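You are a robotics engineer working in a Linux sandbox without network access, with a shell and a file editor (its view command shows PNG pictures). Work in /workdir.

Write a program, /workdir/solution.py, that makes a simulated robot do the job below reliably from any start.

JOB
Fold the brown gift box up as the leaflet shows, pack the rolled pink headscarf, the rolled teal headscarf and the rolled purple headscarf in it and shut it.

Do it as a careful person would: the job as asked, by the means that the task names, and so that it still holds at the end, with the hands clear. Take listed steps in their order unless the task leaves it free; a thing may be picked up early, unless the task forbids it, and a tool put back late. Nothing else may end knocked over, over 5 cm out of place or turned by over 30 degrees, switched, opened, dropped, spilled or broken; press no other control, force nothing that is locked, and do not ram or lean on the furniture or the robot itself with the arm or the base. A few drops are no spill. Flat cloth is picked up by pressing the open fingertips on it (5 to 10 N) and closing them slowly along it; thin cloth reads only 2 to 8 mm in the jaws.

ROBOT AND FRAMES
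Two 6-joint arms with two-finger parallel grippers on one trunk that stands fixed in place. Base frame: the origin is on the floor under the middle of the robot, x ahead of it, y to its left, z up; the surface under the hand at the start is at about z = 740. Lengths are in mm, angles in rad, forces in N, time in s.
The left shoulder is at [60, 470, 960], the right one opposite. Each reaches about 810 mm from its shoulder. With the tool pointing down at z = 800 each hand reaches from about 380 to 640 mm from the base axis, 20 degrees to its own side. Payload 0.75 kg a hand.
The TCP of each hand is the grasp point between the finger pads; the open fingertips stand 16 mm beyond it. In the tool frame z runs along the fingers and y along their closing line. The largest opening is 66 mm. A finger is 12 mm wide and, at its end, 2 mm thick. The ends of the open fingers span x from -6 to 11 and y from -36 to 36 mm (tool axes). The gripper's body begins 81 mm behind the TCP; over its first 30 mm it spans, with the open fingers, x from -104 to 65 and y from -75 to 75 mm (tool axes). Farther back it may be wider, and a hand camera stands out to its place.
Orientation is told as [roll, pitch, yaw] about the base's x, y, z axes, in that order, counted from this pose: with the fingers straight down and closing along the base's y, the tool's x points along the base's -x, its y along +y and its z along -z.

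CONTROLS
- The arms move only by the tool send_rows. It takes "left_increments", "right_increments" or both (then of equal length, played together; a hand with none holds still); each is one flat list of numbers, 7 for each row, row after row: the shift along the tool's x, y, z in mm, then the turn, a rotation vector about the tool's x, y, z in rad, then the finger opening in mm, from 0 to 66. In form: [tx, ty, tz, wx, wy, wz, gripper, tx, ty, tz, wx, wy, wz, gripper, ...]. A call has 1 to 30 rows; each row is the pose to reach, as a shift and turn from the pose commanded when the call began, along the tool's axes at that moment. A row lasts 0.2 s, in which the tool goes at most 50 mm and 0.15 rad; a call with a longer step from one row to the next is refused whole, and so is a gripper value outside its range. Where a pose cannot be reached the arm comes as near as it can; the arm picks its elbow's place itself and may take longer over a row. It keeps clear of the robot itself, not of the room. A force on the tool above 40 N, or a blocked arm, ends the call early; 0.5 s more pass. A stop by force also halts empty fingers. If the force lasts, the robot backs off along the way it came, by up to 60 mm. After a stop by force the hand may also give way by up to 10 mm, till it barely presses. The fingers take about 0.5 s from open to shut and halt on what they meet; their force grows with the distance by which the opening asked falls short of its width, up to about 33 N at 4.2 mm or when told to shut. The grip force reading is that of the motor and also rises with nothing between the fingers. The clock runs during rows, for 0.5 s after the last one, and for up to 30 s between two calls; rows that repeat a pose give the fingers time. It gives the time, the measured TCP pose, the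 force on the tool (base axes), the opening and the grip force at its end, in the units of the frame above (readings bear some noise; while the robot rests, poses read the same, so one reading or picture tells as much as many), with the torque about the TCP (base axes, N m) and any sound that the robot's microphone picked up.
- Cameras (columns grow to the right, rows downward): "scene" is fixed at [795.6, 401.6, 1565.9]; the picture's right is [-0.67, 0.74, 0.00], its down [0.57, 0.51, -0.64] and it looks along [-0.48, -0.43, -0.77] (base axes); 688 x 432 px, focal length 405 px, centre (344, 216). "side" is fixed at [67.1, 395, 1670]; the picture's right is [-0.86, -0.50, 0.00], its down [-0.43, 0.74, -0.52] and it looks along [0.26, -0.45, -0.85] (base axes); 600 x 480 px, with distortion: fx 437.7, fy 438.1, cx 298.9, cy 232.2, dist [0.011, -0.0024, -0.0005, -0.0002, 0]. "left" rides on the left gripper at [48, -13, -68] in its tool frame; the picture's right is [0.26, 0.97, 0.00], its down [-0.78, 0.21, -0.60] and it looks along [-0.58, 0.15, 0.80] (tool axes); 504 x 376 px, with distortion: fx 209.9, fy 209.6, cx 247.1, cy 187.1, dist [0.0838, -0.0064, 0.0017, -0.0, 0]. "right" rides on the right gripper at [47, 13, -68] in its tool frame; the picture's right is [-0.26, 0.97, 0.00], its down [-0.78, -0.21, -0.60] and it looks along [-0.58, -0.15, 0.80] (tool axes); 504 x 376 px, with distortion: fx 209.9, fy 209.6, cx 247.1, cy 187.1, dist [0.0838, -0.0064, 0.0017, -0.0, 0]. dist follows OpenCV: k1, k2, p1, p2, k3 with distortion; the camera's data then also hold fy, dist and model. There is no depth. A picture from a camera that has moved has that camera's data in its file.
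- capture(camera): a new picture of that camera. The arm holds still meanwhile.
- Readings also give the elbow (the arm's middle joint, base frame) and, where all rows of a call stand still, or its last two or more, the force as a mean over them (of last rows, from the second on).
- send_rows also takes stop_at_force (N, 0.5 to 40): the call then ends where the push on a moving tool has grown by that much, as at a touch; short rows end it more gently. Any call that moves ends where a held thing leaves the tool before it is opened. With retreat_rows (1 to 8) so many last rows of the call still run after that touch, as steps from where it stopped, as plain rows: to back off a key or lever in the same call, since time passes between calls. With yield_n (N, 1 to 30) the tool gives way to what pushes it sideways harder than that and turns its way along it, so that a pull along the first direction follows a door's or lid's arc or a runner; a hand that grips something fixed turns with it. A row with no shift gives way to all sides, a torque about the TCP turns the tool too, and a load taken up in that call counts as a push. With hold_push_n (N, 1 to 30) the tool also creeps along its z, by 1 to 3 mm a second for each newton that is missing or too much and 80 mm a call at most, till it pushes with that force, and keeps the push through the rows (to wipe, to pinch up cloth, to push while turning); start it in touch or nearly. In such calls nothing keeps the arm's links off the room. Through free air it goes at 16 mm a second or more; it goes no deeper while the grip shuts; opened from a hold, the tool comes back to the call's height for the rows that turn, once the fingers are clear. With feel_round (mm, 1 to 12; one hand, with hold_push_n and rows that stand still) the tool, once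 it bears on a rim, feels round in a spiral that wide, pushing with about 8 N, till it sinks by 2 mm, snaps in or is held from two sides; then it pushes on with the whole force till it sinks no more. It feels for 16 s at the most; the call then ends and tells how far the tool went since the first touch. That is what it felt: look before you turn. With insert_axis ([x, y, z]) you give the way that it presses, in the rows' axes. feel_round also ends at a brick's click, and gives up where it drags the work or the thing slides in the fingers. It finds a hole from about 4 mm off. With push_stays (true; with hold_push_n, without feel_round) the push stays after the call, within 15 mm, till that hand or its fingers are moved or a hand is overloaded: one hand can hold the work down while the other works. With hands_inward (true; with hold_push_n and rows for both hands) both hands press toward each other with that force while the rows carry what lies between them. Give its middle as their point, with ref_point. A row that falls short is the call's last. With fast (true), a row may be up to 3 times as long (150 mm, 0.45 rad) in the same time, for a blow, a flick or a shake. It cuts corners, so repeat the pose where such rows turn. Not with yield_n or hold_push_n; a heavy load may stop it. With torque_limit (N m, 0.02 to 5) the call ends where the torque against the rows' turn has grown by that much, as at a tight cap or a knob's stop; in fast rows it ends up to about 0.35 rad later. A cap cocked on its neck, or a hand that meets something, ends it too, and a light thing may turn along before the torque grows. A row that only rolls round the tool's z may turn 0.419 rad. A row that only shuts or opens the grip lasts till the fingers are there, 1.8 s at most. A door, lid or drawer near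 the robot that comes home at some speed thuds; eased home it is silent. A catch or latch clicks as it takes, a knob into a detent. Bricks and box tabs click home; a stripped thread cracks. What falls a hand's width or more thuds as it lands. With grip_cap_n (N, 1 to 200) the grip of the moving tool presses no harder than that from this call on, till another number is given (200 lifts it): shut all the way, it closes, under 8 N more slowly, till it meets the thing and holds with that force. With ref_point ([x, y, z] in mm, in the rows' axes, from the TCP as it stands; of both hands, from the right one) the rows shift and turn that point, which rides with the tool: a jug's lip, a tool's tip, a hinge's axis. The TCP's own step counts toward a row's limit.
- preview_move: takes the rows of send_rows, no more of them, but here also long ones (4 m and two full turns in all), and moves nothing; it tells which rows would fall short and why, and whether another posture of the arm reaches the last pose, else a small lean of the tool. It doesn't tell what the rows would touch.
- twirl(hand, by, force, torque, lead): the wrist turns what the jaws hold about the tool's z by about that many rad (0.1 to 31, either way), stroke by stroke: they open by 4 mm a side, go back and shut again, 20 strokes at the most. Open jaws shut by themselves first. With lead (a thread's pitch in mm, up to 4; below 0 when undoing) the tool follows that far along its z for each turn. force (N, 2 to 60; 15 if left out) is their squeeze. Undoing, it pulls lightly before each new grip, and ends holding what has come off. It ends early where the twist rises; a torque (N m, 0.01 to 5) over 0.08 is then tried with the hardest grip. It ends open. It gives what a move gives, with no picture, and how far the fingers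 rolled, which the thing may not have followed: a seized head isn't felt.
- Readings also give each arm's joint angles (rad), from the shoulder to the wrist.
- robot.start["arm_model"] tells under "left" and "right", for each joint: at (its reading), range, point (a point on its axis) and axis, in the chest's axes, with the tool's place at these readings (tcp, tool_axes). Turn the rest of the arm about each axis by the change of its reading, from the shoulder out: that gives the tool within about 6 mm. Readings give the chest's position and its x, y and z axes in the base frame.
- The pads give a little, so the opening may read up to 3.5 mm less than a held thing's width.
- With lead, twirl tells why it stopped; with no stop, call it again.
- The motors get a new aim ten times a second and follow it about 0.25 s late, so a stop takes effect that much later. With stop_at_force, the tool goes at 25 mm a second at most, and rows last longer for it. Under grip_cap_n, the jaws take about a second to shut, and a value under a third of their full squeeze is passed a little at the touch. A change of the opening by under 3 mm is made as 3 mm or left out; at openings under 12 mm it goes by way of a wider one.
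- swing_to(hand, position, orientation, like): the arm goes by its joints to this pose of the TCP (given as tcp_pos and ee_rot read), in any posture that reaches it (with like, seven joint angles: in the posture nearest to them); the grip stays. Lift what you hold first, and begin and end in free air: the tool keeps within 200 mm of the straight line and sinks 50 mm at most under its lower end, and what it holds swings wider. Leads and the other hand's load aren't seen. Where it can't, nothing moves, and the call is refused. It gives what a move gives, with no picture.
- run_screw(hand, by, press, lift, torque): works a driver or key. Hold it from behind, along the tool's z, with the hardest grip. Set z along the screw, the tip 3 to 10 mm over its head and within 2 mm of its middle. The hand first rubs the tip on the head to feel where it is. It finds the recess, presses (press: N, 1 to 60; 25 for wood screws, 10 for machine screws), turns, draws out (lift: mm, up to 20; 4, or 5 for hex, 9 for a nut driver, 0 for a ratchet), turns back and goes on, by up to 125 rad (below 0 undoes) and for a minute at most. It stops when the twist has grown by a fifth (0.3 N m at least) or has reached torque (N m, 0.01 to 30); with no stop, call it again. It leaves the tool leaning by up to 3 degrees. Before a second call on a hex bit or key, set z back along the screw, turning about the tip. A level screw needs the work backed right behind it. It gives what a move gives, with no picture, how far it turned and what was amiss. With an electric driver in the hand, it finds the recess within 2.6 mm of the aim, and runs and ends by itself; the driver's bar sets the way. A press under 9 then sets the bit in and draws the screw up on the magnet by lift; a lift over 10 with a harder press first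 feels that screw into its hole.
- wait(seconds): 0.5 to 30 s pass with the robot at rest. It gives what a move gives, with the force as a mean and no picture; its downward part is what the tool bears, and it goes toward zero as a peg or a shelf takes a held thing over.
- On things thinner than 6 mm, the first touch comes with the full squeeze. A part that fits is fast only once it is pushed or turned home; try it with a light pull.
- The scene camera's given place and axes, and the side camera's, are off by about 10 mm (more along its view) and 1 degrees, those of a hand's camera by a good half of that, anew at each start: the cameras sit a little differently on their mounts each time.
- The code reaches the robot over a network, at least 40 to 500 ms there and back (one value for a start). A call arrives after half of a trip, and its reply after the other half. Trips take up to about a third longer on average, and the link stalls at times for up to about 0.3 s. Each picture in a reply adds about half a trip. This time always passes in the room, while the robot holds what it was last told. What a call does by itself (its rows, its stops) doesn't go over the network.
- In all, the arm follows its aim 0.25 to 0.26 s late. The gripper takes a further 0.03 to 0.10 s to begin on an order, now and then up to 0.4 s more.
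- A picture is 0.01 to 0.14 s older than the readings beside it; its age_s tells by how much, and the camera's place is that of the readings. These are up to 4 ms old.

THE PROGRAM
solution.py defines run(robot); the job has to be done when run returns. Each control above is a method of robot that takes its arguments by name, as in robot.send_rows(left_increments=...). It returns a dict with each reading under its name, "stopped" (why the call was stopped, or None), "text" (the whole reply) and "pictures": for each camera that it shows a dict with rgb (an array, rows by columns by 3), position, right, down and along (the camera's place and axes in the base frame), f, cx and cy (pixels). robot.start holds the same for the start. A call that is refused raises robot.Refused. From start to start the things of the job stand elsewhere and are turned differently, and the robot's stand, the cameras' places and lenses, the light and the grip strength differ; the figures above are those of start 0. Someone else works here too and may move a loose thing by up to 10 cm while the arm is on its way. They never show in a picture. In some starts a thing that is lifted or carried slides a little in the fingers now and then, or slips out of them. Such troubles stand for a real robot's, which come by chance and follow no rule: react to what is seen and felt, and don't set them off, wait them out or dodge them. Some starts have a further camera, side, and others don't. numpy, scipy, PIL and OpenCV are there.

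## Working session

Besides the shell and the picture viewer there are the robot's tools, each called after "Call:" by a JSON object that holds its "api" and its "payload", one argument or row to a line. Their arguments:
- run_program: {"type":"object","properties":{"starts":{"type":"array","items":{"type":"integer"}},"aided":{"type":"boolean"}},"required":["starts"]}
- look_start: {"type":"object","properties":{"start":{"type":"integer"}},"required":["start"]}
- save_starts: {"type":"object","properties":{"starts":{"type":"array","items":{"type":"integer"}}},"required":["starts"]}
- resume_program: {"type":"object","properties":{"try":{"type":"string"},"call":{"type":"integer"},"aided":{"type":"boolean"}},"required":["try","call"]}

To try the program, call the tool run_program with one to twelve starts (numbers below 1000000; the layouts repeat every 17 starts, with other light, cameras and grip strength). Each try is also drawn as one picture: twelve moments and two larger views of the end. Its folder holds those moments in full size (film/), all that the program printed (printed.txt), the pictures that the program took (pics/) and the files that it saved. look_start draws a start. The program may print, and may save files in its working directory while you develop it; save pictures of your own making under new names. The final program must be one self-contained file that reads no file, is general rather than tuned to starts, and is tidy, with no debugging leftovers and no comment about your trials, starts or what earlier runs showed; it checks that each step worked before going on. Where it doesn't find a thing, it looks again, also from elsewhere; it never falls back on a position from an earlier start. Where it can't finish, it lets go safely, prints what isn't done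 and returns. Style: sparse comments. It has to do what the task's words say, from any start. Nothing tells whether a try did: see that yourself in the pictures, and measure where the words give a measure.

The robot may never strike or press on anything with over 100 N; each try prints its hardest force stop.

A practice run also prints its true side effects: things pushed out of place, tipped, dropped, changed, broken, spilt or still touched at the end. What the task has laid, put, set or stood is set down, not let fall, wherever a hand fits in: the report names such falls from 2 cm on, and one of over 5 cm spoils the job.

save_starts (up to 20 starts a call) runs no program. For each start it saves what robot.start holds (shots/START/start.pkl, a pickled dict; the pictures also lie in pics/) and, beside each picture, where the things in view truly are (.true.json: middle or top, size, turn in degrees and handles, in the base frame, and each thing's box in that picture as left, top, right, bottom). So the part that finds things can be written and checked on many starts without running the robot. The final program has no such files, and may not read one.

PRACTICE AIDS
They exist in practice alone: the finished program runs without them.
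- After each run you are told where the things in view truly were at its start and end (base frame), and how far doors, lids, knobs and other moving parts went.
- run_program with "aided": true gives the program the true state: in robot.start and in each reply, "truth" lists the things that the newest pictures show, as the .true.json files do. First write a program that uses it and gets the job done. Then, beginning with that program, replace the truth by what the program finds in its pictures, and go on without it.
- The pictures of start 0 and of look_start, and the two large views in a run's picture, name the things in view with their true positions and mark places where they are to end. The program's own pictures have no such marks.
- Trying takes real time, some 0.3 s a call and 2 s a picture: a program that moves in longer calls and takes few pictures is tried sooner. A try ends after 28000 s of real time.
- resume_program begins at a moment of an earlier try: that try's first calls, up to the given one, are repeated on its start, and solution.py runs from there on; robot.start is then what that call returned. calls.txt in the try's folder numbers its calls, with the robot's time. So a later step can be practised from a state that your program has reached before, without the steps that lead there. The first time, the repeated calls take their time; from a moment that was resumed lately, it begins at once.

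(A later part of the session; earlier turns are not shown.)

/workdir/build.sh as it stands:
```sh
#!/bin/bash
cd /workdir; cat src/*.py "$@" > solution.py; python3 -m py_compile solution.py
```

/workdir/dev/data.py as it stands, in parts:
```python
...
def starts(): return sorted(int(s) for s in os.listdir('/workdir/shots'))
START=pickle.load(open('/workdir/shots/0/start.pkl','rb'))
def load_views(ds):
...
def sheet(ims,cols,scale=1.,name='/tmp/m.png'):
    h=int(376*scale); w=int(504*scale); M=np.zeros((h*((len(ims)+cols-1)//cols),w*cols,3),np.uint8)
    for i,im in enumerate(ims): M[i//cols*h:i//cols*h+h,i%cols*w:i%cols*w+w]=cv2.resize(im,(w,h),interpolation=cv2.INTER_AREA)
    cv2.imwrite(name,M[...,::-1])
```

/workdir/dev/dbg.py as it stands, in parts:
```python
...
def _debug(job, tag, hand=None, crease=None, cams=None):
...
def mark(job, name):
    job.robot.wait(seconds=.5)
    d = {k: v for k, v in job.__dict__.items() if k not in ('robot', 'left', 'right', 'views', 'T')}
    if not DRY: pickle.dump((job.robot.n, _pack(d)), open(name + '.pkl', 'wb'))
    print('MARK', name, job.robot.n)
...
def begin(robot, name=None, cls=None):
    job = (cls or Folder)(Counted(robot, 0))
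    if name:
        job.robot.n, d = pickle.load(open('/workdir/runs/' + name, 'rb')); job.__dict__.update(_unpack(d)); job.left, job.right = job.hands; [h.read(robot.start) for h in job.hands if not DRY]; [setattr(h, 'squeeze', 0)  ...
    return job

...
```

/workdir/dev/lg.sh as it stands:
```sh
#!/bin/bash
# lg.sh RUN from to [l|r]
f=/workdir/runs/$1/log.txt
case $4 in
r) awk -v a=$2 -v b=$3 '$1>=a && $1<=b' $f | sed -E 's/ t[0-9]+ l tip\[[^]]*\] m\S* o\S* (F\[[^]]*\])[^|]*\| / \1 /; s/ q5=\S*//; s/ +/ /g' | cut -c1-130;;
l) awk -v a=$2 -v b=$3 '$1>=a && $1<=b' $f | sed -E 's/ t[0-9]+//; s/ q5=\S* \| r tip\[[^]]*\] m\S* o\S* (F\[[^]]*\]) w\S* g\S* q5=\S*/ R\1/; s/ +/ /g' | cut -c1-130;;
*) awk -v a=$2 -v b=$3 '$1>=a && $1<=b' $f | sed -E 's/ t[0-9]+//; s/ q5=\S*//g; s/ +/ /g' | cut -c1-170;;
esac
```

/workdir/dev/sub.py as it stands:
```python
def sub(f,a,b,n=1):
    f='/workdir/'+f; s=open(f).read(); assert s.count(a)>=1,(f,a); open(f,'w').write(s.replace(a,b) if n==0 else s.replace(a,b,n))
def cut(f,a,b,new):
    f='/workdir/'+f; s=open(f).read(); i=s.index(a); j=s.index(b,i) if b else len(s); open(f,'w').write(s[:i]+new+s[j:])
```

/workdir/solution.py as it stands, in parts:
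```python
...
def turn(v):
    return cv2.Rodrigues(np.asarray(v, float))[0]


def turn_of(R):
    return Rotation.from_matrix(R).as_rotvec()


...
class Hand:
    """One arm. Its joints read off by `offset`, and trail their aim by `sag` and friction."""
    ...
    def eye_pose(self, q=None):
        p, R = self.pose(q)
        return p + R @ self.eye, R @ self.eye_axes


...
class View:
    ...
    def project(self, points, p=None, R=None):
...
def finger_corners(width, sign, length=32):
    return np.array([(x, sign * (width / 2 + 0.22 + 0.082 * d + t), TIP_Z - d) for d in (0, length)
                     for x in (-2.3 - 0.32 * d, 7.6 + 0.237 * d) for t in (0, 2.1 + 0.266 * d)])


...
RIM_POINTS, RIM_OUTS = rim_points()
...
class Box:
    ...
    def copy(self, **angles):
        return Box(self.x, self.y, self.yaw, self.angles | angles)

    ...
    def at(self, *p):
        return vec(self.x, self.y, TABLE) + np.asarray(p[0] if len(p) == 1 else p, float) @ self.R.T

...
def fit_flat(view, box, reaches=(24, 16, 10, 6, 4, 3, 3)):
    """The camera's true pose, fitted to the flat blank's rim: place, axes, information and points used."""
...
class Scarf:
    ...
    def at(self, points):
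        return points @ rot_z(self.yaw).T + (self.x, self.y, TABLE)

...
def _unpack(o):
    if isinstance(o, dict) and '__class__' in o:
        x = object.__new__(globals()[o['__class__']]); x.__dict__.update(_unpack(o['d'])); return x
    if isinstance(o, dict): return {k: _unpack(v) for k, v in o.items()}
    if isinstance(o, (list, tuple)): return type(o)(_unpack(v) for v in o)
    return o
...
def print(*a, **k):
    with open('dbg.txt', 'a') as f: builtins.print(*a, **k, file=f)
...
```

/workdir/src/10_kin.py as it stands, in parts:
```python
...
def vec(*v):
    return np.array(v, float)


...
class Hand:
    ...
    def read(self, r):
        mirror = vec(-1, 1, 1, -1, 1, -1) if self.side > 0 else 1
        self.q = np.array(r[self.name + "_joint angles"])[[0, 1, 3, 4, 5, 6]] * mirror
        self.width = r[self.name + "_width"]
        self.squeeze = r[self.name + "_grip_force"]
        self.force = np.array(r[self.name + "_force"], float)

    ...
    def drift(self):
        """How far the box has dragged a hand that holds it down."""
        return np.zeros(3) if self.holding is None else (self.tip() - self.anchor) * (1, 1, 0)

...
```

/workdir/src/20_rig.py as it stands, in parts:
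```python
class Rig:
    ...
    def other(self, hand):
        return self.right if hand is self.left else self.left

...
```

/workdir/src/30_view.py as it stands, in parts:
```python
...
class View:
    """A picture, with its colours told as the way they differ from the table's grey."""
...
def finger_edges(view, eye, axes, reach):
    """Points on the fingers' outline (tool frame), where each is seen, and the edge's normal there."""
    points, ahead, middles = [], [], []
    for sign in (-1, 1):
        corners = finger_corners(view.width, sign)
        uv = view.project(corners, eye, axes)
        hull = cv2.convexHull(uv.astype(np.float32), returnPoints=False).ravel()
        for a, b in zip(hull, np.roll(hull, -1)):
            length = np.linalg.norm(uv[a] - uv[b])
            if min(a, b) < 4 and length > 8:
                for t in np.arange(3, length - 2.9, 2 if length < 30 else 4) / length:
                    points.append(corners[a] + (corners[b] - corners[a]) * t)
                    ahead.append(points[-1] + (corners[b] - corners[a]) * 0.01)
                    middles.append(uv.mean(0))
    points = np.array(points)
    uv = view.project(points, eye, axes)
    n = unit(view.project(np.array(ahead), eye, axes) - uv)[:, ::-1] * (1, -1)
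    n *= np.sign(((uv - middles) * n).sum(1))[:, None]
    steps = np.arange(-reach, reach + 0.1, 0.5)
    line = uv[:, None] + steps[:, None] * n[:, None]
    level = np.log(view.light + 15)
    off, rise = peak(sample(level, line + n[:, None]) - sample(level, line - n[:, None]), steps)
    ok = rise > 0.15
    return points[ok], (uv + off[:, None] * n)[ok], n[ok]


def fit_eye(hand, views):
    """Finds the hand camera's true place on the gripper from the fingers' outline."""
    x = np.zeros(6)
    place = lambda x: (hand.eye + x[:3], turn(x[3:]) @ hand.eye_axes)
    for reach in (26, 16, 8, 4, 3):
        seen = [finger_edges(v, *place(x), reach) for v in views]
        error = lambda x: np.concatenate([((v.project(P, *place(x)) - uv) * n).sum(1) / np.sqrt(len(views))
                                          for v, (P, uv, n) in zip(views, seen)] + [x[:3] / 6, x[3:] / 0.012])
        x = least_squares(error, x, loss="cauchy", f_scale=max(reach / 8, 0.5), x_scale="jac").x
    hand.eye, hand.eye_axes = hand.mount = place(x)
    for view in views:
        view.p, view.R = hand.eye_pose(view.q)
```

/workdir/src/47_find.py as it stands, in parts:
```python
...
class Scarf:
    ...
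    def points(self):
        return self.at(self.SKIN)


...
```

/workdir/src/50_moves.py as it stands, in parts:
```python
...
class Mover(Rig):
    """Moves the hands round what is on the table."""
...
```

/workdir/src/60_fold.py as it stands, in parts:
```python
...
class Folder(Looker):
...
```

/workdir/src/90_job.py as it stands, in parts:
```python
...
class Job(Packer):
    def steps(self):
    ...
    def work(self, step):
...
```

```bash
cd /workdir && cat > dev/t_cal.py <<'EOF'
import sys; sys.path.insert(0,'/workdir/dev')
from data import *
import solution as S
def load(run):
    ds,hs,b=pickle.load(open(f'/workdir/runs/{run}/cal.pkl','rb')); hands=[S._unpack(h) for h in hs]; V=load_views(ds)
    for v in V: v.hand=hands[v.hand=='right']
    return V,hands,Box(**b)
if __name__=='__main__':
    V,hands,box=load(sys.argv[1])
    for h in hands:
        n=Hand(h.name,START); print(h.name,h.mount[0]-n.eye,np.degrees(turn_of(h.mount[1]@n.eye_axes.T)))
    ims=[]
    for v in V:
        p,R,info,count=fit_flat(v,box); q,Q=v.hand.eye_pose(v.q)
        print(v.hand.name,count,p-q,np.degrees(turn_of(R@Q.T)),v.p-q)
        if v.hand.name=='right':
            im=v.rgb.copy(); v.p,v.R=p,R
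            for P in box.at(RIM_POINTS):
                u=v.project(P)
                if abs(u).max()<1000: cv2.circle(im,tuple(u.astype(int)),1,(255,0,0))
            for s in (-1,1):
                for u in v.project(finger_corners(66,s),*v.hand.mount): cv2.circle(im,tuple(u.astype(int)),1,(0,255,0))
            ims.append(im)
    sheet(ims,3,1.)
EOF
python3 dev/t_cal.py 063_start56
```

```text
left [ 0.1 -0.5 -0. ] [ 0.5 -0.7 -0.5]
right [ -9.3 -34.3  25.7] [ -7.5  -3.  -17.8]
left 229 [-23.2 -13.3  -4.3] [ 1.5 -4.4 -0.1] [9.6 1.2 0. ]
left 147 [-26.5 -11.1  -2.9] [ 2.6 -3.7 -0.5] [12.  13.7  0. ]
left 145 [-28.5  -9.5  -5.9] [ 3.9 -3.3  0.2] [-3.5 19.7  0. ]
right 75 [-19.   26.9  40.8] [ -1.5   8.3 -19.4] [-41.9  16.8   0. ]
right 7 [-47.3  18.7 -11.8] [  5.1   6.3 -18.4] [0. 0. 0.]
right 6 [ -5.8 -15.2  -7.6] [  1.8  12.4 -11.8] [0. 0. 0.]
left 171 [-26.2  -9.2   3.8] [ 3.  -3.5 -0.7] [ 4. 40.  0.]
left 149 [-21.7  -9.9   1.7] [ 2.5 -4.  -0.5] [ 7.9 14.4  0. ]
left 157 [-27.7  -7.2  -4.1] [ 3.5 -3.1 -0.5] [ 0.2 30.5  0. ]
left 126 [-28.6  -7.3  -8. ] [ 3.3 -3.1 -0.4] [-16.   4.   0.]
left 126 [-28.6  -7.8  -5.2] [ 3.2 -2.8 -0.6] [-16.   4.   0.]
left 128 [-27.8  -6.4  -5.1] [ 3.5 -3.  -0.5] [-14.   12.8   0. ]
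right 5 [-12.7  -6.  -39.4] [4.6 7.5 8. ] [-22.4  22.1   0. ]
right 204 [-42.8  -7.5  23.1] [  1.4  -4.1 -18. ] [-1.9 23.3  0. ]
right 219 [-31.7  10.1  33.4] [ -2.4   6.8 -18.5] [-59.4 -26.3   0. ]
right 211 [ 5.7 10.9 36.4] [ -6.9  13.2 -13.5] [-63.4 -20.    0. ]
right 165 [14.4 -5.6 33.6] [  3.   16.2 -14.9] [-76.5   9.7   0. ]
right 238 [-16.3  12.5  35.4] [ -5.2   9.  -16.3] [-65.5 -20.5   0. ]
```

View /tmp/m.png

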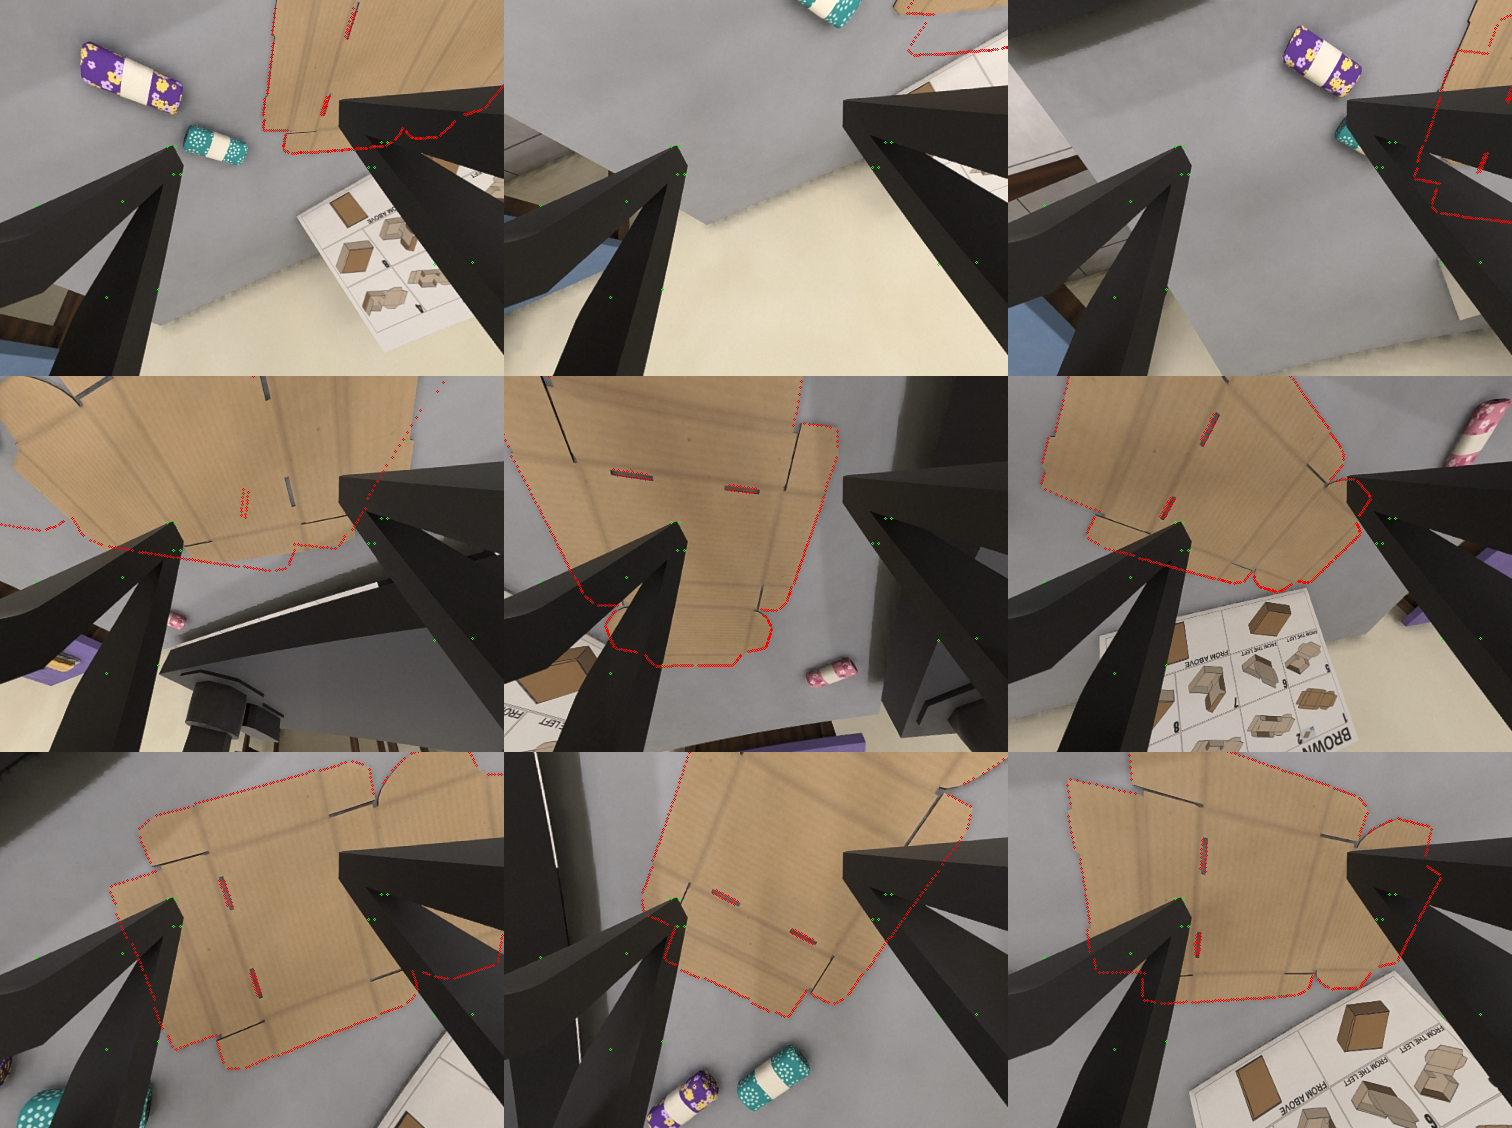

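```bash
cd /workdir && cat > /tmp/e3.py <<'EOF'
import sys; sys.path.insert(0,'/workdir/dev')
from sub import *
cut('src/30_view.py','def fit_eye(hand, views):',None,'''def fit_eye(hand, views):
    """Finds the hand camera's true place on the gripper from the fingers' outline, trying several first guesses."""
    place = lambda x: (hand.eye + x[:3], turn(x[3:]) @ hand.eye_axes)
    fits = []
    for nod in product((0, -0.06, 0.06), repeat=2):
        x = np.r_[0, 0, 0, hand.eye_axes[:, :2] @ nod]
        for reach in (13, 8, 4, 3):
            seen = [finger_edges(v, *place(x), reach) for v in views]
            error = lambda x: np.concatenate([((v.project(P, *place(x)) - uv) * n).sum(1) / np.sqrt(len(views))
                                              for v, (P, uv, n) in zip(views, seen)] + [x[:3] / 6, x[3:] / 0.012])
            x = least_squares(error, x, loss="cauchy", f_scale=max(reach / 8, 0.5), x_scale="jac").x
        fits.append((np.mean(np.abs(error(x)[:-6]) < 0.5) * len(error(x)) / len(views) - (error(x)[-6:] ** 2).sum() / 4, x))
    hand.eye, hand.eye_axes = hand.mount = place(max(fits, key=lambda fit: fit[0])[1])
    for view in views:
        view.p, view.R = hand.eye_pose(view.q)
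''')
EOF
cp solution.py /tmp/old_solution.py; python3 /tmp/e3.py; ./build.sh; cat > dev/t_eye.py <<'EOF'
import sys; sys.path.insert(0,'/workdir/dev'); sys.path.insert(0,'/tmp')
from data import *
import old_solution as O, multiprocessing as mp
from PIL import Image
def views(folder,side,files,M):
    h=M.Hand(side,START); h.width=66.; V=[]
    for f in files:
        d=json.load(open(f[:-3]+'json')); d['rgb']=np.array(Image.open(f).convert('RGB')); V.append(M.View(d,h,0))
    return h,V
def one(a):
    import solution as N
    tag,side,files=a; o=[]
    for M in (O,N):
        h,V=views(tag,side,files,M); n=Hand(side,START); t=time.time(); M.fit_eye(h,V)
        o.append(np.r_[h.eye-n.eye,np.degrees(turn_of(h.eye_axes@n.eye_axes.T))])
    return tag,side,o,time.time()-t
jobs={}
for r in sorted(glob.glob('/workdir/runs/0[56]*')):
    for side in ('left','right'):
        fs=sorted(glob.glob(f'{r}/pics/0[0-2]?_{side}.png'))[1:4]
        if len(fs)==3: jobs[r.split('_')[-1],side]=(r.split('/')[-1],side,fs)
jobs=list(jobs.values())+[(f'shot{s}',side,glob.glob(f'/workdir/shots/{s}/pics/*{side}.png')[:1]) for s in starts() for side in ('left','right')]
with mp.Pool() as P: R=P.map(one,jobs)
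for tag,side,(a,b),t in R:
    if abs(a-b).max()>.6 or abs(b[:3]).max()>8: print(tag,side,a,b)
B=np.array([r[2][1] for r in R]); print(len(R),B.std(0),abs(B).max(0),max(r[3] for r in R))
EOF
python3 dev/t_eye.py
```

```text
Still running in the background as job /tmp/bash_jobs.1000/f3b6a7d6d32e (pid 13091).
```

```bash
cd /workdir && ps aux | grep t_eye | head; ls -d runs/0[56]* | wc -l; cat /tmp/bash_jobs.1000/f3b6a7d6d32e/std*
```

```text
agent    13127  0.0  0.0   4320  2680 ?        S    22:25   0:00 grep t_eye
36
```

```bash
cd /workdir && kill -- -$(cat /tmp/bash_jobs.1000/f3b6a7d6d32e/pid); free -m; sed -i 's/^with mp.Pool() as P: R=P.map(one,jobs)/import faulthandler,resource; faulthandler.enable(); R=[]\nfor j in jobs[int(sys.argv[1])::2]: R.append(one(j)); print(j[0],j[1],*R[-1][2],round(R[-1][3],1),resource.getrusage(0).ru_maxrss\/\/1000,file=sys.stderr,flush=True)/' dev/t_eye.py; (timeout 500 python3 dev/t_eye.py 0 2>/tmp/e0.txt & timeout 500 python3 dev/t_eye.py 1 2>/tmp/e1.txt; wait); tail -n 3 /tmp/e0.txt /tmp/e1.txt
```

```text
               total        used        free      shared  buff/cache   available
Mem:            3984         362        3695          13         101        3622
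Swap:              0           0           0
==> /tmp/e0.txt <==
060_start44 left [-3.8  1.4  4.  -0.1  0.2 -0.1] [-3.8  1.4  4.  -0.1  0.2 -0.1] 0.5 159
060_start47 left [ 5.8 -2.1 -1.4 -0.   0.4  0.1] [-0.8 -7.9 12.3 -0.7  0.5 -2.8] 0.6 159
060_start49 left [-1.7 -5.4  6.7  0.6 -0.4 -0. ] [-1.7 -5.4  6.7  0.6 -0.4 -0. ] 0.6 159

==> /tmp/e1.txt <==
shot16 right [ 6.1 -1.6  0.3 -0.4  0.7 -0.6] [ 6.1 -1.7  0.3 -0.4  0.7 -0.6] 0.3 159
shot17 right [ 0.8 -7.5 -2.1 -0.  -0.6  0.1] [ 0.8 -7.5 -2.1 -0.  -0.6  0.1] 0.3 159
shot18 right [ 1.2 -4.8  1.1 -0.7  0.  -0.2] [ 1.2 -4.8  1.1 -0.7  0.  -0.2] 0.3 159
```

```bash
cd /workdir && cat > /tmp/e3.py <<'EOF'
import sys; sys.path.insert(0,'/workdir/dev')
from sub import *
cut('src/30_view.py','def fit_eye(hand, views):',None,'''def fit_eye(hand, views):
    """Finds the hand camera's true place on the gripper from the fingers' outline, trying several first guesses."""
    place = lambda x: (hand.eye + x[:3], turn(x[3:]) @ hand.eye_axes)
    spread, fits = vec(6, 6, 6, 0.012, 0.012, 0.012), []
    for guess in product((0, -7, 7), repeat=3):
        x = np.r_[hand.eye_axes @ guess, 0, 0, 0]
        for reach in (13, 8, 4, 3):
            seen = [finger_edges(v, *place(x), reach) for v in views]
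            error = lambda x: np.concatenate([((v.project(P, *place(x)) - uv) * n).sum(1) / np.sqrt(len(views))
                                              for v, (P, uv, n) in zip(views, seen)] + [x / spread])
            x = least_squares(error, x, loss="cauchy", f_scale=max(reach / 8, 0.5), x_scale="jac", max_nfev=15).x.clip(-4 * spread, 4 * spread)
        fits.append((np.sum(np.abs(error(x)[:-6]) < 0.7 / np.sqrt(len(views))) / len(views) - ((x / spread) ** 2).sum() / 2, x))
    hand.eye, hand.eye_axes = hand.mount = place(max(fits, key=lambda fit: fit[0])[1])
    hand.fits = fits
    for view in views:
        view.p, view.R = hand.eye_pose(view.q)
''')
sub('dev/t_eye.py','return tag,side,o,time.time()-t','''s=np.array([f[0] for f in h.fits]); X=np.array([f[1][:3] for f in h.fits]); same=abs(X-X[s.argmax()]).max(1)<1.5
    return tag,side,o+[vec(s.max(),same.sum(),s[~same].max(initial=0))],time.time()-t''')
sub('dev/t_eye.py','(a,b),t in R','(a,b,c),t in R')
sub('dev/t_eye.py','print(tag,side,a,b)','print(tag,side,a,b,c)')
sub('dev/t_eye.py','print(len(R),','C=np.array([r[2][2] for r in R]); print(C.min(0),C.mean(0),(C[:,0]-C[:,2]).min(),len(R),')
EOF
python3 /tmp/e3.py; ./build.sh; (timeout 500 python3 dev/t_eye.py 0 2>/tmp/e0.txt & timeout 500 python3 dev/t_eye.py 1 2>/tmp/e1.txt; wait); tail -n 2 /tmp/e0.txt /tmp/e1.txt
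```

```text
059_start38 right [-10.8  -1.3  14.   -0.6  -0.5   0.2] [-10.8  -1.3  14.   -0.6  -0.5   0.2] [125.6   7.   84.4]
060_start44 right [-0.6 -1.9 10.2  0.3 -0.6  0.1] [-0.6 -1.9 10.2  0.3 -0.6  0.1] [105.   12.   65.6]
060_start50 right [ 2.7  6.6 -8.3 -1.  -0.6  0.5] [ 2.7  6.6 -8.3 -0.9 -0.6  0.6] [72.7 12.  29.1]
060_start51 right [-4.9 11.2 -5.9 -0.5  0.1  0.3] [-4.9 11.2 -5.9 -0.5  0.1  0.3] [80.1  8.  59.2]
060_start52 right [ 0.9  3.2 -2.8 -0.   0.1 -0. ] [-4.9  7.2 11.3  0.   0.   1.9] [84.1  1.  83.1]
063_start56 right [ -9.3 -34.3  25.7  -7.5  -3.  -17.8] [-8.4 -7.4  4.3 -0.8 -1.7  0.1] [103.5   5.   52.2]
061_start62 right [-6.8 -2.1  8.7 -0.1 -0.5 -0. ] [-6.8 -2.1  8.7 -0.1 -0.5 -0. ] [110.9  10.   72.5]
shot3 right [-6.9 -3.   0.5 -0.2 -1.  -0.1] [-13.   -2.9  20.    0.2  -1.    0.2] [98.8  1.  93.5]
shot4 right [ 5.1 -1.7 -0.   0.2 -0.1 -0.3] [-1.9 -1.4 18.2  0.3 -0.   0.3] [95.1  1.  86.4]
shot7 right [ 5.2  6.4 -7.9 -0.3  0.1 -0.5] [-1.5 10.4  6.7 -0.1  0.2  1.7] [76.8  1.  72.8]
shot15 right [-8.8 -0.4 13.8  0.2 -0.5  0.2] [-8.8 -0.4 13.8  0.2 -0.5  0.2] [121.9  13.   80.6]
shot19 right [-2.8 -2.4  2.8  0.1 -0.4  0.1] [-9.4 -2.  22.   0.3 -0.4  0.6] [102.3   2.   96.5]
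shot22 right [ 4.4  1.1 -2.  -0.2 -0.3 -0.1] [-1.6  6.4 11.6  0.3 -0.3  2.4] [86.2  2.  83.5]
shot24 right [-5.3 -5.3 15.9 -0.   0.   0.3] [-5.3 -5.3 15.9 -0.   0.1  0.3] [130.6  12.   81.2]
shot34 right [-7.9 -4.4 13.7 -0.1 -0.5  0.3] [-7.9 -4.4 13.7 -0.2 -0.5  0.3] [128.9  17.   28.1]
[72.2  1.  11.6] [94.3 11.4 77.6] 1.0196381996381518 63 [4.3 3.9 6.6 0.3 0.4 0.5] [13.  11.2 22.   0.9  1.7  2.4] 1.5989782810211182
054_start5 left [-9.8  1.   9.4 -0.4 -0.5  0.3] [-9.8  1.   9.4 -0.4 -0.5  0.3] [115.2   6.   70.8]
055_start22 left [ 9.  -2.3 -3.6  0.6  0.1 -0.2] [ 1.4 -3.8 14.4  0.2  0.3 -1.6] [84.5  1.  78.2]
055_start28 left [ 3.7 -0.6  3.9  0.   0.1 -0. ] [-3.4 -0.7 21.2  0.3  0.4 -0.8] [93.3  1.  91.9]
060_start50 left [-2.7 11.1  0.1  0.1 -0.9 -0.1] [-2.7 11.1  0.1  0.1 -0.9 -0.1] [95.   4.  34.4]
060_start51 left [ 0.6 -1.5 -8.  -0.3 -1.1  0. ] [ 0.6 -1.5 -8.  -0.3 -1.1  0. ] [75.3 11.  73.9]
061_start57 left [-1.4  4.4  8.5 -0.1 -0.5 -0. ] [-1.4  4.4  8.5 -0.1 -0.4 -0. ] [107.5  12.   34.7]
061_start63 left [-2.  -0.2 12.5  0.1 -0.1  0.6] [-2.  -0.2 12.5  0.1 -0.1  0.6] [111.1  10.   73.2]
shot0 left [  3.4   2.5 -10.7   0.3  -0.8  -0.9] [  3.4   2.5 -10.8   0.3  -0.8  -0.9] [71.7  6.  68. ]
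shot1 left [ 0.7 -1.  -0.2  0.  -0.1  0.3] [-5.  -5.8 13.5 -0.4 -0.1 -1.8] [90.9  3.  88.9]
shot5 left [-9.8  1.1  9.3 -0.3 -0.5  0.3] [-9.8  1.1  9.3 -0.3 -0.5  0.3] [116.    7.   87.6]
shot12 left [-3.1  8.6 10.1  0.4  0.   0.3] [-3.1  8.6 10.1  0.4  0.   0.3] [115.2  14.   75.5]
shot13 left [-3.  -1.1  4.2 -0.1 -0.2 -0.7] [-9.6 -1.6 23.1 -0.3 -0.1 -1.4] [112.   1.  98.]
shot14 left [ 2.   1.4 -1.1 -0.2  0.2 -0.1] [-4.9  0.6 17.8 -0.6  0.3 -0.9] [98.1  1.  87.8]
shot15 left [-2.6  2.   9.4  0.4 -0.4 -0.2] [-2.6  1.9  9.4  0.4 -0.4 -0.2] [109.2  16.   71.1]
shot18 left [ 6.8 -4.  -8.1  0.6 -0.2 -0.1] [ 6.8 -4.1 -8.1  0.6 -0.2 -0.1] [72.8 14.  72.6]
shot22 left [ 8.9 -3.  -3.4  0.3  0.1 -0.5] [ 9.  -3.  -3.4  0.3  0.1 -0.5] [78.2  9.  72.7]
shot24 left [-1.2  1.6  0.1  0.1 -0.6 -0.2] [-7.8  1.1 18.9 -0.3 -0.5 -0.8] [99.2  1.  90.6]
shot25 left [-1.   8.6  1.  -0.5 -0.5  0.4] [-7.6  8.  19.8 -0.9 -0.3  0.1] [102.9   1.   96.2]
shot28 left [ 3.7 -0.7  4.2  0.1  0.  -0.2] [ 3.3 -0.7  3.5 -0.1  0.5 -0. ] [91.4 17.  30.2]
[71.7  1.  30.2] [91.9 11.  77.6] 0.21120988173443322 63 [4.1 3.4 7.5 0.4 0.5 0.5] [ 9.8 11.1 23.1  0.9  1.4  1.8] 1.5302166938781738
==> /tmp/e0.txt <==
shot35 left [ 2.9 -0.1  4.1  0.1  0.4 -0.3] [ 2.9 -0.1  4.1  0.1  0.4 -0.3] [94.4 18.  83.1] 0.6 159
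shot36 left [-1.7  0.3 -1.8  0.5 -0.7 -0.4] [-1.7  0.3 -1.8  0.5 -0.7 -0.5] [87.9 12.  81.1] 0.6 159

==> /tmp/e1.txt <==
shot35 right [-0.5  2.1  3.1 -0.7 -0.3 -0.2] [-0.4  2.1  3.1 -0.8 -0.3 -0.2] [95.1 18.  79. ] 0.6 160
shot36 right [-2.   2.7 -2.9 -0.2 -0.8  0.3] [-2.1  2.7 -2.9 -0.2 -0.8  0.3] [84.9 14.  78.8] 0.6 160
```

```bash
cd /workdir && cat > /tmp/e3.py <<'EOF'
import sys; sys.path.insert(0,'/workdir/dev')
from sub import *
sub('src/30_view.py','''    """Points on the fingers' outline (tool frame), where each is seen, and the edge's normal there."""''','''    """Points on the fingers' outline (tool frame), where each is seen, the edge's normal there, and the share that fits."""''')
sub('src/30_view.py','''    return points[ok], (uv + off[:, None] * n)[ok], n[ok]''','''    return points[ok], (uv + off[:, None] * n)[ok], n[ok], np.mean(ok & (np.abs(off) < 0.9))''')
sub('src/30_view.py','for v, (P, uv, n) in zip(views, seen)]','for v, (P, uv, n, _) in zip(views, seen)]')
sub('src/30_view.py','''        fits.append((np.sum(np.abs(error(x)[:-6]) < 0.7 / np.sqrt(len(views))) / len(views) - ((x / spread) ** 2).sum() / 2, x))''',
'''        fits.append((np.mean([finger_edges(v, *place(x), 3)[-1] for v in views]) - 0.005 * ((x / spread) ** 2).sum(), x))''')
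sub('dev/t_eye.py','s=np.array([f[0] for','s=np.array([100*f[0] for')
sub('dev/t_eye.py','abs(b[:3]).max()>8','c[0]-c[2]<15 or c[1]<4')
EOF
python3 /tmp/e3.py; ./build.sh; (timeout 500 python3 dev/t_eye.py 0 2>/tmp/e0.txt & timeout 500 python3 dev/t_eye.py 1 2>/tmp/e1.txt; wait); tail -n 1 /tmp/e0.txt /tmp/e1.txt
```

```text
063_start56 right [ -9.3 -34.3  25.7  -7.5  -3.  -17.8] [-8.4 -7.4  4.3 -0.8 -1.7  0.1] [93.   5.  41.5]
[89.1  5.  25.3] [97.9 12.5 70.3] 17.42401538668652 63 [4.2 3.6 5.4 0.3 0.4 0.3] [10.7 11.2 15.9  0.9  1.7  0.8] 1.6852054595947266
059_start38 left [-0.4 -3.9 -3.   0.  -0.7 -0.4] [-0.4 -3.9 -3.   0.  -0.7 -0.4] [97.4 12.  82.9]
[94.7  4.  37.2] [98.2 12.1 72.5] 14.520857399914604 63 [3.8 3.3 5.  0.3 0.5 0.3] [ 9.9 11.1 12.5  0.9  1.4  0.9] 1.7925686836242676
==> /tmp/e0.txt <==
shot36 left [-1.7  0.3 -1.8  0.5 -0.7 -0.4] [-1.7  0.3 -1.8  0.5 -0.7 -0.5] [98.9 12.  76.9] 0.7 161

==> /tmp/e1.txt <==
shot36 right [-2.   2.7 -2.9 -0.2 -0.8  0.3] [-2.1  2.7 -2.9 -0.2 -0.8  0.3] [98.9 14.  78.8] 0.7 161
```

```bash
cd /workdir && sed -i '/^    hand.fits = fits$/d' src/30_view.py && cat > dev/exp_lock0.py <<'EOF'
import builtins
def print(*a, **k):
    with open('dbg.txt', 'a') as f: builtins.print(*a, **k, file=f)
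def run(robot):
    job = begin(robot, '062_start65/s7.pkl', Job); n = [0]
    class Done(Exception): pass
    lock = Folder.lock
    def lock2(s, hand, *how): s.how = how; s.drift0 = s.other(hand).drift(); lock(s, hand, *how)
    def dbg(s, tag, *a):
        _debug(s, tag, *a)
        if tag == 'squeezed':
            n[0] += 1; mark(s, f'q{n[0]}')
            if n[0] == 2: raise Done
    Folder.lock, Mover.debug = lock2, dbg
    try: job.work(job.steps()[7])
    except Done: pass
    builtins.print(open('dbg.txt').read())
EOF
./build.sh dev/dbg.py dev/exp_lock0.py; sed -n '/MARK s6/,/MARK s7/p' runs/062_start65/dbg.txt | cut -c1-220; dev/lg.sh 062_start65 726 783 r | cut -c1-120
```

```text
MARK s6 591
  606 dragged to [380. -45.   4.] lag [-1.3  1.2 -1.8  0.4] [378.0, -47.0] 5.0  {}
 L621 base 3v 0.60 [ 2.3 -1.4  1.2] {}  err [0.2 0.4 0.2] 
  634 dragged to [380. -45.   4.] lag [-1.8  1.5  2.1  2.3] [377.0, -48.0] 4.0  {}
 L649 base 3v 0.60 [ 3.  -0.1  0.3] {}  err [0.5 0.5 0.3] 
  656 sweep top right [-30. -15.  -1.  40.  20.  40.] -1 w14.0/14 g0 F[ 0.7 -2.  23.2] [378.0, -45.0] 4.0  {}
  665 poked tips [-12.4  48.9  29.3  43.7] w41.6/40 g5 F[  1.5 -10.4   5.9] d[ 0.2 -0.7] H[-1.9 10.2 27.8] [378.0, -45.0] 4.0  {'top': 44.3, 'inner': 14.9}
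 L672 top 2v 0.61 [-0.6  0.5  0. ] {'top': 17}  err [ 0.4 -0.6  0.2] 
  684 top tips [-36.2  63.4 -11.3  44.8] w30.6/30 g1 F[-2.3 -4.6  0.7] d[-0.2  0. ] H[-0.1  6.  27.5] [378.0, -45.0] 4.0  {'inner': 10.3, 'top': 96.2}
 L700 top 3v 0.61 [ 1.3  0.  -0. ] {'top': 51}  err [ 1.2 -0.1 -0. ] 
MARK s7 701
726 F[ 1.6 4.2 24.1] r tip[ 386.1 -130. 782.9] m5.0 o22 F[-0.5 -0.9 -3. ] w66.0 g0 
727 F[ 0.2 3.3 25. ] r tip[ 389. -126.9 789.2] m5.2 o20 F[ 1.6 0.7 -3.7] w66.0 g0 
728 F[-1.1 3.1 24.9] r tip[ 388. -125.9 793.1] m4.4 o12 F[ 1.3 0.5 -2.3] w66.0 g0 
729 F[-0.8 3.5 24.4] r tip[ 388.6 -123.5 797. ] m4.4 o11 F[-1.2 -3.5 -0.1] w66.0 g0 
730 F[ 0.1 6.7 26.4] r tip[ 388.5 -121.1 799.1] m2.9 o12 F[-2. -4.3 0.1] w66.0 g0 
731 F[-1.1 7.8 26.8] r tip[ 388.8 -118.4 801.6] m2.7 o14 F[-1.2 -5.8 0.9] w66.0 g0 
732 F[-0.4 9.1 23.5] r tip[ 388.5 -118.3 801.8] m3.6 o17 F[ 1.6 -4.7 -0.2] w66.0 g0 
733 F[-1.5 8. 25.2] r tip[ 388.6 -115. 804.8] m3.5 o15 F[-0.6 -5.8 2.2] w66.0 g0 
734 F[-1.1 9.6 25.2] r tip[ 388.8 -112.1 806.2] m3.4 o17 F[-2.2 -6.2 2.3] w66.0 g0 
735 F[-0.7 9.5 24.7] r tip[ 388.3 -111.4 806.4] m3.7 o19 F[-0.3 -4.7 1.3] w66.0 g0 
736 F[ 0.7 4.5 25.7] r tip[ 387.7 -106.6 808.5] m3.9 o17 F[-1.5 -4.8 1. ] w66.0 g0 
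737 F[ 2.4 3.7 23.5] r tip[ 384.1 -108.7 797.3] m10.8 o14 F[-1.3 -4.6 0.9] w50.4 g0 
738 F[ 2.5 3.7 24. ] r tip[ 384.6 -107. 796.4] m5.3 o25 F[ 0.2 -3.9 -1.5] w50.4 g1 
739 F[ 1.3 4.2 21.8] r tip[ 384.4 -104. 796.2] m5.8 o23 F[ 0. -3.3 -1.8] w50.1 g1 
740 F[ 1.4 3.5 22.3] r tip[ 384.5 -102.7 795.1] m5.7 o23 F[-1.1 -2.3 -0.5] w47.4 g0 
741 F[ 1.2 5.4 24.4] r tip[ 384.1 -100.2 794.6] m6.4 o21 F[ 0.3 -2.1 -0.6] w47.1 g0 
742 F[-1.1 3.3 25. ] r tip[ 384. -100.8 793.3] m3.6 o9 F[1.2 0.3 1.5] w47.6 g1 
743 F[-1.9 2.4 24.1] r tip[ 384.4 -101.1 791.4] m5.1 o21 F[-0.4 -1.2 -0.5] w47.1 g0 
744 F[-1.9 3.9 25.2] r tip[383.8 -99.4 790.8] m5.2 o9 F[-1.8 -5. 5.7] w47.1 g0 
745 F[-0.3 6.7 22.8] r tip[384.1 -97.5 791. ] m5.6 o5 F[-3.3 -4.1 8.5] w45.1 g2 
746 F[ 1.9 7.2 24.3] r tip[384.2 -97.9 790. ] m5.1 o7 F[-1.9 1.3 11.6] w45.3 g3 
747 F[ 1.4 1.8 21.3] r tip[384.5 -97.5 789.6] m5.6 o8 F[-1.5 -0.8 11.2] w45.3 g4 
748 F[-0.9 3.4 23.5] r tip[384.1 -97.4 790.1] m7.0 o6 F[-4.7 -3. 14.2] w44.9 g1 
749 F[ 1.8 3.3 22.8] r tip[385.1 -97.5 788.6] m6.1 o16 F[-1.3 1.1 14.8] w45.3 g3 
750 F[-0.6 2.8 22.5] r tip[384.6 -97.8 788. ] m5.6 o19 F[-1.2 1.9 15.4] w45.8 g3 
751 F[ 0.4 1.4 24.9] r tip[ 384.9 -105. 785.9] m7.1 o9 F[1. 3.2 6.1] w45.1 g2 
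752 F[-2.4 1.7 25.3] r tip[ 387.6 -110.4 787.1] m10.7 o7 F[ 0.2 -0.2 0.6] w48.1 g0 
753 F[-2.5 3.7 24.3] r tip[ 387.5 -107.3 788.7] m5.1 o14 F[-1.3 -2. 0.3] w48.1 g0 
754 F[-2. 5.8 23.3] r tip[ 387.3 -104.9 790.1] m3.0 o11 F[ 1.4 -1.2 0.2] w48.3 g1 
755 F[-2.6 4.7 24. ] r tip[ 384.3 -105. 789.5] m5.1 o2 F[ 0.8 -0.1 3.5] w48.5 g1 
756 F[-3.6 6.5 25. ] r tip[ 384.1 -106.7 788.5] m6.3 o15 F[1.1 1.1 0.4] w48.3 g1 
757 F[-1.2 2.8 25.5] r tip[ 383.6 -106.3 790.4] m4.6 o21 F[ 0.4 -1.4 -0.5] w48.1 g0 
758 F[-0.9 3.9 22.8] r tip[ 385.2 -103.3 790.9] m7.7 o19 F[-1.2 -2.4 0. ] w48.1 g0 
759 F[-0.2 5.5 25.4] r tip[ 385.1 -101.9 789.6] m5.2 o12 F[-1.3 -1.4 2.6] w45.3 g1 
760 F[-1.3 5.6 23.4] r tip[ 385.1 -100.5 790.4] m4.8 o5 F[-2.6 -4.7 6.5] w45.3 g1 
761 F[ 0.4 8.2 24.3] r tip[ 384.7 -100.5 788. ] m2.7 o1 F[-2.5 -2.6 7.5] w45.5 g2 
762 F[-0.8 6.9 25.1] r tip[384.6 -99. 786.5] m4.4 o2 F[-2.6 -4.4 7. ] w42.8 g1 
763 F[ 0.5 5.7 25.4] r tip[385.3 -99.7 785.8] m4.3 o3 F[-3.6 -4.4 10.8] w42.6 g0 
764 F[ 0.7 6.8 25.9] r tip[385.3 -99.8 783.6] m2.8 o7 F[-2.4 -2.7 11.1] w42.3 g0 
765 F[-0.9 4.4 23. ] r tip[ 385.4 -100.6 780.3] m5.0 o2 F[-1.4 -1.5 7.3] w40.0 g1 
766 F[-1.3 6. 24. ] r tip[ 385.3 -101.6 778.3] m4.7 o2 F[-1.7 -2.5 7.8] w40.0 g0 
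767 F[-0.1 5.3 25.1] r tip[ 385.1 -102.8 775.7] m5.9 o2 F[-0.3 -0.8 6.5] w37.3 g1 
768 F[-1.9 5.3 23.4] r tip[ 385.4 -104.2 772.1] m6.4 o2 F[-0.7 -1.3 7.6] w37.3 g1 
769 F[-0.1 2.8 24.1] r tip[ 385.3 -107.3 765.8] m8.3 o6 F[2. 3.6 3.3] w35.2 g0 
770 F[-2.7 2.3 24. ] r tip[ 383.8 -105.5 768.3] m2.5 o15 F[-0.3 1.3 0. ] w35.6 g2 
771 F[-1.4 2.1 4.1] r tip[ 385. -107.3 767.1] m2.9 o11 F[-0.2 1.4 1.1] w31.7 g1 stopped in row 1 (right hand): the held 
772 F[ 0.5 1. 16.7] r tip[ 384.6 -107.8 767.1] m2.9 o11 F[0.8 3.2 0.2] w31.7 g1 
773 F[ 1.1 -3.3 14.9] r tip[ 385.5 -109.1 767.1] m0.5 o8 F[-0.7 1.3 3.3] w27.4 g2 
775 F[ 1.2 -1. 15.3] r tip[ 386.4 -109.9 766.4] m3.4 o7 F[-2.6 -1.5 5.7] w27.1 g1 
776 F[ 1.3 1.1 16.8] r tip[ 386.1 -110.5 761.9] m3.3 o7 F[-1.3 -2.1 5.2] w27.4 g2 
777 F[ 0.2 1.4 17.2] r tip[ 384.9 -111.7 758. ] m1.7 o9 F[1. 2.3 2.9] w26.9 g1 
778 F[ 1. -1.6 16.9] r tip[ 383.2 -111.4 753.5] m7.4 o4 F[-2.8 -2.4 3.3] w30.1 g1 
779 F[ 3.5 0.7 15.7] r tip[ 384. -111.3 753.1] m1.8 o10 F[ 1.3 5.9 -0.4] w30.4 g1 
780 F[-0.8 -0.3 18.2] r tip[ 384.7 -112.3 752.5] m2.8 o7 F[-2.3 -1.6 3. ] w30.4 g1 
781 F[ 0.9 4.9 19.8] r tip[ 384. -113.1 748.1] m2.0 o5 F[-2.9 -2.2 1.5] w30.6 g1 
782 F[-2. 6.5 21.8] r tip[ 385.9 -117.2 755.3] m7.9 o11 F[-0.7 -2. 0.8] w12.0 g23 
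```

Call:
{"api": "resume_program", "payload": {
  "try": "062_start65",
  "call": 701,
  "aided": true
}}

```text
start 65: the program ran to its end; ended at 1603 s after 161 calls; force stops 0; side effects: scarf box is still touched; scarf box front is still touched; scarf box inner is still touched; scarf box right back ear is still touched; picture: runs/064_start65/film.png
truly, at the start (base frame, mm): brown gift box middle [248.0, -14.0, 741.0], turned -10.0 degrees; rolled pink headscarf middle [344.0, 351.0, 752.0], turned 117.0 degrees; brown gift box inside top [249.0, -12.0, 743.0], turned -10.0 degrees; rolled teal headscarf middle [341.0, -264.0, 752.0], turned 95.0 degrees; rolled purple headscarf middle [259.0, -446.0, 752.0], turned 130.0 degrees; brown gift box right back ear middle [384.0, 58.0, 741.0], turned to 0.0 degrees (shut 90.0, open 0.0); brown gift box back wall middle [265.0, 80.0, 741.0], turned to -0.0 degrees (shut 90.0, open 0.0); brown gift box right lid wing middle [390.0, 153.0, 741.0], turned to 0.0 degrees (shut 90.0, open 0.0); brown gift box right side middle [367.0, -35.0, 741.0], turned to 0.0 degrees (shut 90.0, open 0.0); brown gift box lid middle [281.0, 169.0, 741.0], turned to -0.0 degrees (shut 90.0, open 0.0); brown gift box lid flap middle [296.0, 254.0, 741.0], turned to 0.0 degrees (shut 90.0, open 0.0); brown gift box left back ear middle [147.0, 101.0, 741.0], turned to 0.0 degrees (shut 90.0, open 0.0); brown gift box right front ear middle [350.0, -131.0, 741.0], turned to -0.0 degrees (shut 90.0, open 0.0); brown gift box left lid wing middle [173.0, 192.0, 741.0], turned to 0.0 degrees (shut 90.0, open 0.0); brown gift box front wall middle [232.0, -108.0, 741.0], turned to -0.0 degrees (shut 90.0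, open 0.0); brown gift box left side middle [130.0, 7.0, 741.0], turned to 0.0 degrees (shut 90.0, open 0.0)
truly, at the end (base frame, mm): brown gift box middle [380.0, -47.0, 742.0], turned 3.0 degrees; rolled pink headscarf middle [344.0, 351.0, 752.0], turned 117.0 degrees; brown gift box inside top [380.0, -46.0, 743.0], turned 3.0 degrees; rolled teal headscarf middle [387.0, -423.0, 752.0], turned -180.0 degrees; rolled purple headscarf middle [259.0, -446.0, 752.0], turned 130.0 degrees; brown gift box inner wall middle [384.0, -112.0, 768.0], turned to 104.5 degrees (shut 90.0, open 0.0); brown gift box front wall middle [384.0, -119.0, 766.0], turned to 90.5 degrees (shut 90.0, open 0.0); brown gift box wall top middle [384.0, -115.0, 791.0], turned to 75.8 degrees (shut 90.0, open 0.0); brown gift box back wall middle [374.0, 48.0, 742.0], turned to 0.2 degrees (shut 90.0, open 0.0); brown gift box right front ear middle [452.0, -111.0, 767.0], turned to 90.0 degrees (shut 90.0, open 0.0); brown gift box right back ear middle [446.0, 30.0, 766.0], turned to 80.1 degrees (shut 90.0, open 0.0); brown gift box left front ear middle [316.0, -120.0, 767.0], turned to 90.0 degrees (shut 90.0, open 0.0); brown gift box left back ear middle [305.0, 20.0, 766.0], turned to 82.1 degrees (shut 90.0, open 0.0); brown gift box right side middle [477.0, -41.0, 766.0], turned to 88.6 degrees (shut 90.0, open 0.0); brown gift box left side middle [283.0, -53.0, 766.0], turned to 88.7 degrees (shut 90.0, open 0.0); brown gift box lid middle [369.0, 139.0, 742.0], turned to -0.0 degrees (shut 90.0, open 0.0)
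truly, parts that move: brown gift box right back ear turns from 90 (shut) to 0 (open) degrees: 0 at the start, -21.1 to 153 on the way, 80.1 at the end; brown gift box back wall turns from 90 (shut) to 0 (open) degrees: -0 at the start, -0 to 2.8 on the way, 0.2 at the end; brown gift box right lid wing turns from 90 (shut) to 0 (open) degrees: 0 at the start, 0 to 0 on the way, 0 at the end; brown gift box right side turns from 90 (shut) to 0 (open) degrees: 0 at the start, 0 to 144 on the way, 88.6 at the end; brown gift box lid turns from 90 (shut) to 0 (open) degrees: -0 at the start, -0.1 to -0 on the way, -0 at the end; brown gift box lid flap turns from 90 (shut) to 0 (open) degrees: 0 at the start, 0 to 0 on the way, 0 at the end; brown gift box left back ear turns from 90 (shut) to 0 (open) degrees: 0 at the start, -33.4 to 157.2 on the way, 82.1 at the end; brown gift box right front ear turns from 90 (shut) to 0 (open) degrees: -0 at the start, -21.2 to 159.3 on the way, 90 at the end
  712 pried tips [-25.4  82.1  21.4  35. ] w66.0/66 g0 F[ 2.5 -3.1 -4.5] d[ 0.2 -1.6] H[-0.1  8.8 23.9] [378.0, -47.0] 4.0  {'front': 59.8, 'front ear-': 81.6}
 L719 front 2v 0.54 [-1.5  0.9 -0.4] {'front': 27}  err [0.4 0.3 0.3] 
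  724 roll [ 0  0 -1] -1 w66.0/66 g0 F[-1.9 -1.3  1.3] d[ 0.  -0.1] H[ 0.   2.6 24.3] [378.0, -47.0] 4.0  {}
  763 rolled tips [-24.1  22.    4.2  26. ] w28.1/28 g4 F[ 1.8  3.8 -0.4] d[-0.  -1.8] H[-0.2 -2.6 21.8] [378.0, -48.0] 4.0  {'inner': 76.6, 'top': 75.5, 'front': 88.0, 'front ear+': 89.4, 'front ear-': 89.5, 'back ear+': 80.6, 'side+': 87.7, 'side-': 87.9}
  TROUBLE 767 ['head pan, tilt: [-0.021, 0.974]', 'stopped in row 1 (right hand): the held thing left the tool; the commanded pose is now the measured one']
  775 squeezed tips [-7.3 15.   4.3 17.7] w11.5/0 g28 F[-2.5 -4.1  1.1] d[-0.4 -1.7] H[-1.2  4.2 19.5] [378.0, -48.0] 4.0 3 {'inner': 111.0, 'front': 90.5, 'top': 69.0, 'back': 2.7, 'back ear+': 82.2}
MARK q1 776
  778 down 0 0 tips [-7.1 11.4  2.5 12.5] w9.2/0 g21 F[ 3.2  2.9 -3.6] d[-0.1 -1.5] H[ 0.7 -1.1 15. ] [378.0, -48.0] 4.0 1 {'back': 0.6, 'back ear+': 80.6}
  780 down 12 0 tips [-6.9  9.2  2.7 10.4] w9.2/0 g21 F[-0.5 -2.4 13.8] d[-0.1 -1.5] H[ 0.9 -0.6 14.7] [378.0, -48.0] 4.0  {}
  782 down 18 0 tips [-6.9  7.7  6.4 10.9] w13.3/0 g28 F[-1.3 -4.3 20. ] d[-0.4 -1.1] H[ 1.2 -0.1 16.1] [378.0, -48.0] 4.0  {'inner': 107.3, 'top': 72.9}
  784 down 19 0 tips [-6.8  6.2  8.5 10.7] w15.6/0 g28 F[-1.3 -5.1 21.9] d[-0.4 -1.1] H[ 0.8  0.1 16. ] [378.0, -48.0] 4.0  {'inner': 106.3, 'top': 74.0}
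  786 down 0 0 tips [-7.1 10.9  2.6 12.4] w9.4/0 g28 F[ 0.6  1.  -1.8] d[-1.1 -1. ] H[-1.1  2.5 19.5] [378.0, -48.0] 3.0 1 {}
  788 down 21 0 tips [-7.   4.1  9.7  9.7] w17.2/0 g28 F[-1.5 -6.4 24. ] d[-0.1 -1.6] H[ 0.8 -0.8 15.1] [378.0, -48.0] 4.0  {}
 L806 front 3v 0.63 [ 0.8 -0.4 -0.4] {'front': 90, 'inner': 23, 'side+': 89, 'side-': 89, 'back ear-': 85}  err [0.1 0.4 0.1] {'top': (53, 72), 'inner': (23, 106), 'front ear+': (83, 90), 'front ear-': (83, 90)}
  819 roll [ 0  0 -1] -1 w65.8/66 g0 F[-1.7 -1.5  1.7] d[0.5 0.5] H[-0.4 -0.5 23.8] [379.0, -48.0] 3.0  {}
  853 rolled tips [-26.   22.9   2.7  26.8] w28.5/28 g0 F[-0.1  2.  -0.2] d[0.1 0.2] H[-0.9 -2.  22.8] [379.0, -48.0] 3.0  {'top': 75.8, 'inner': 103.1}
  861 squeezed tips [-9.   8.1  5.2 11.8] w14.3/0 g28 F[ 0.5 -3.5  2.4] d[1.3 1. ] H[-0.2  2.6 24.3] [380.0, -47.0] 3.0  {'inner': 104.2}
MARK q2 862
```

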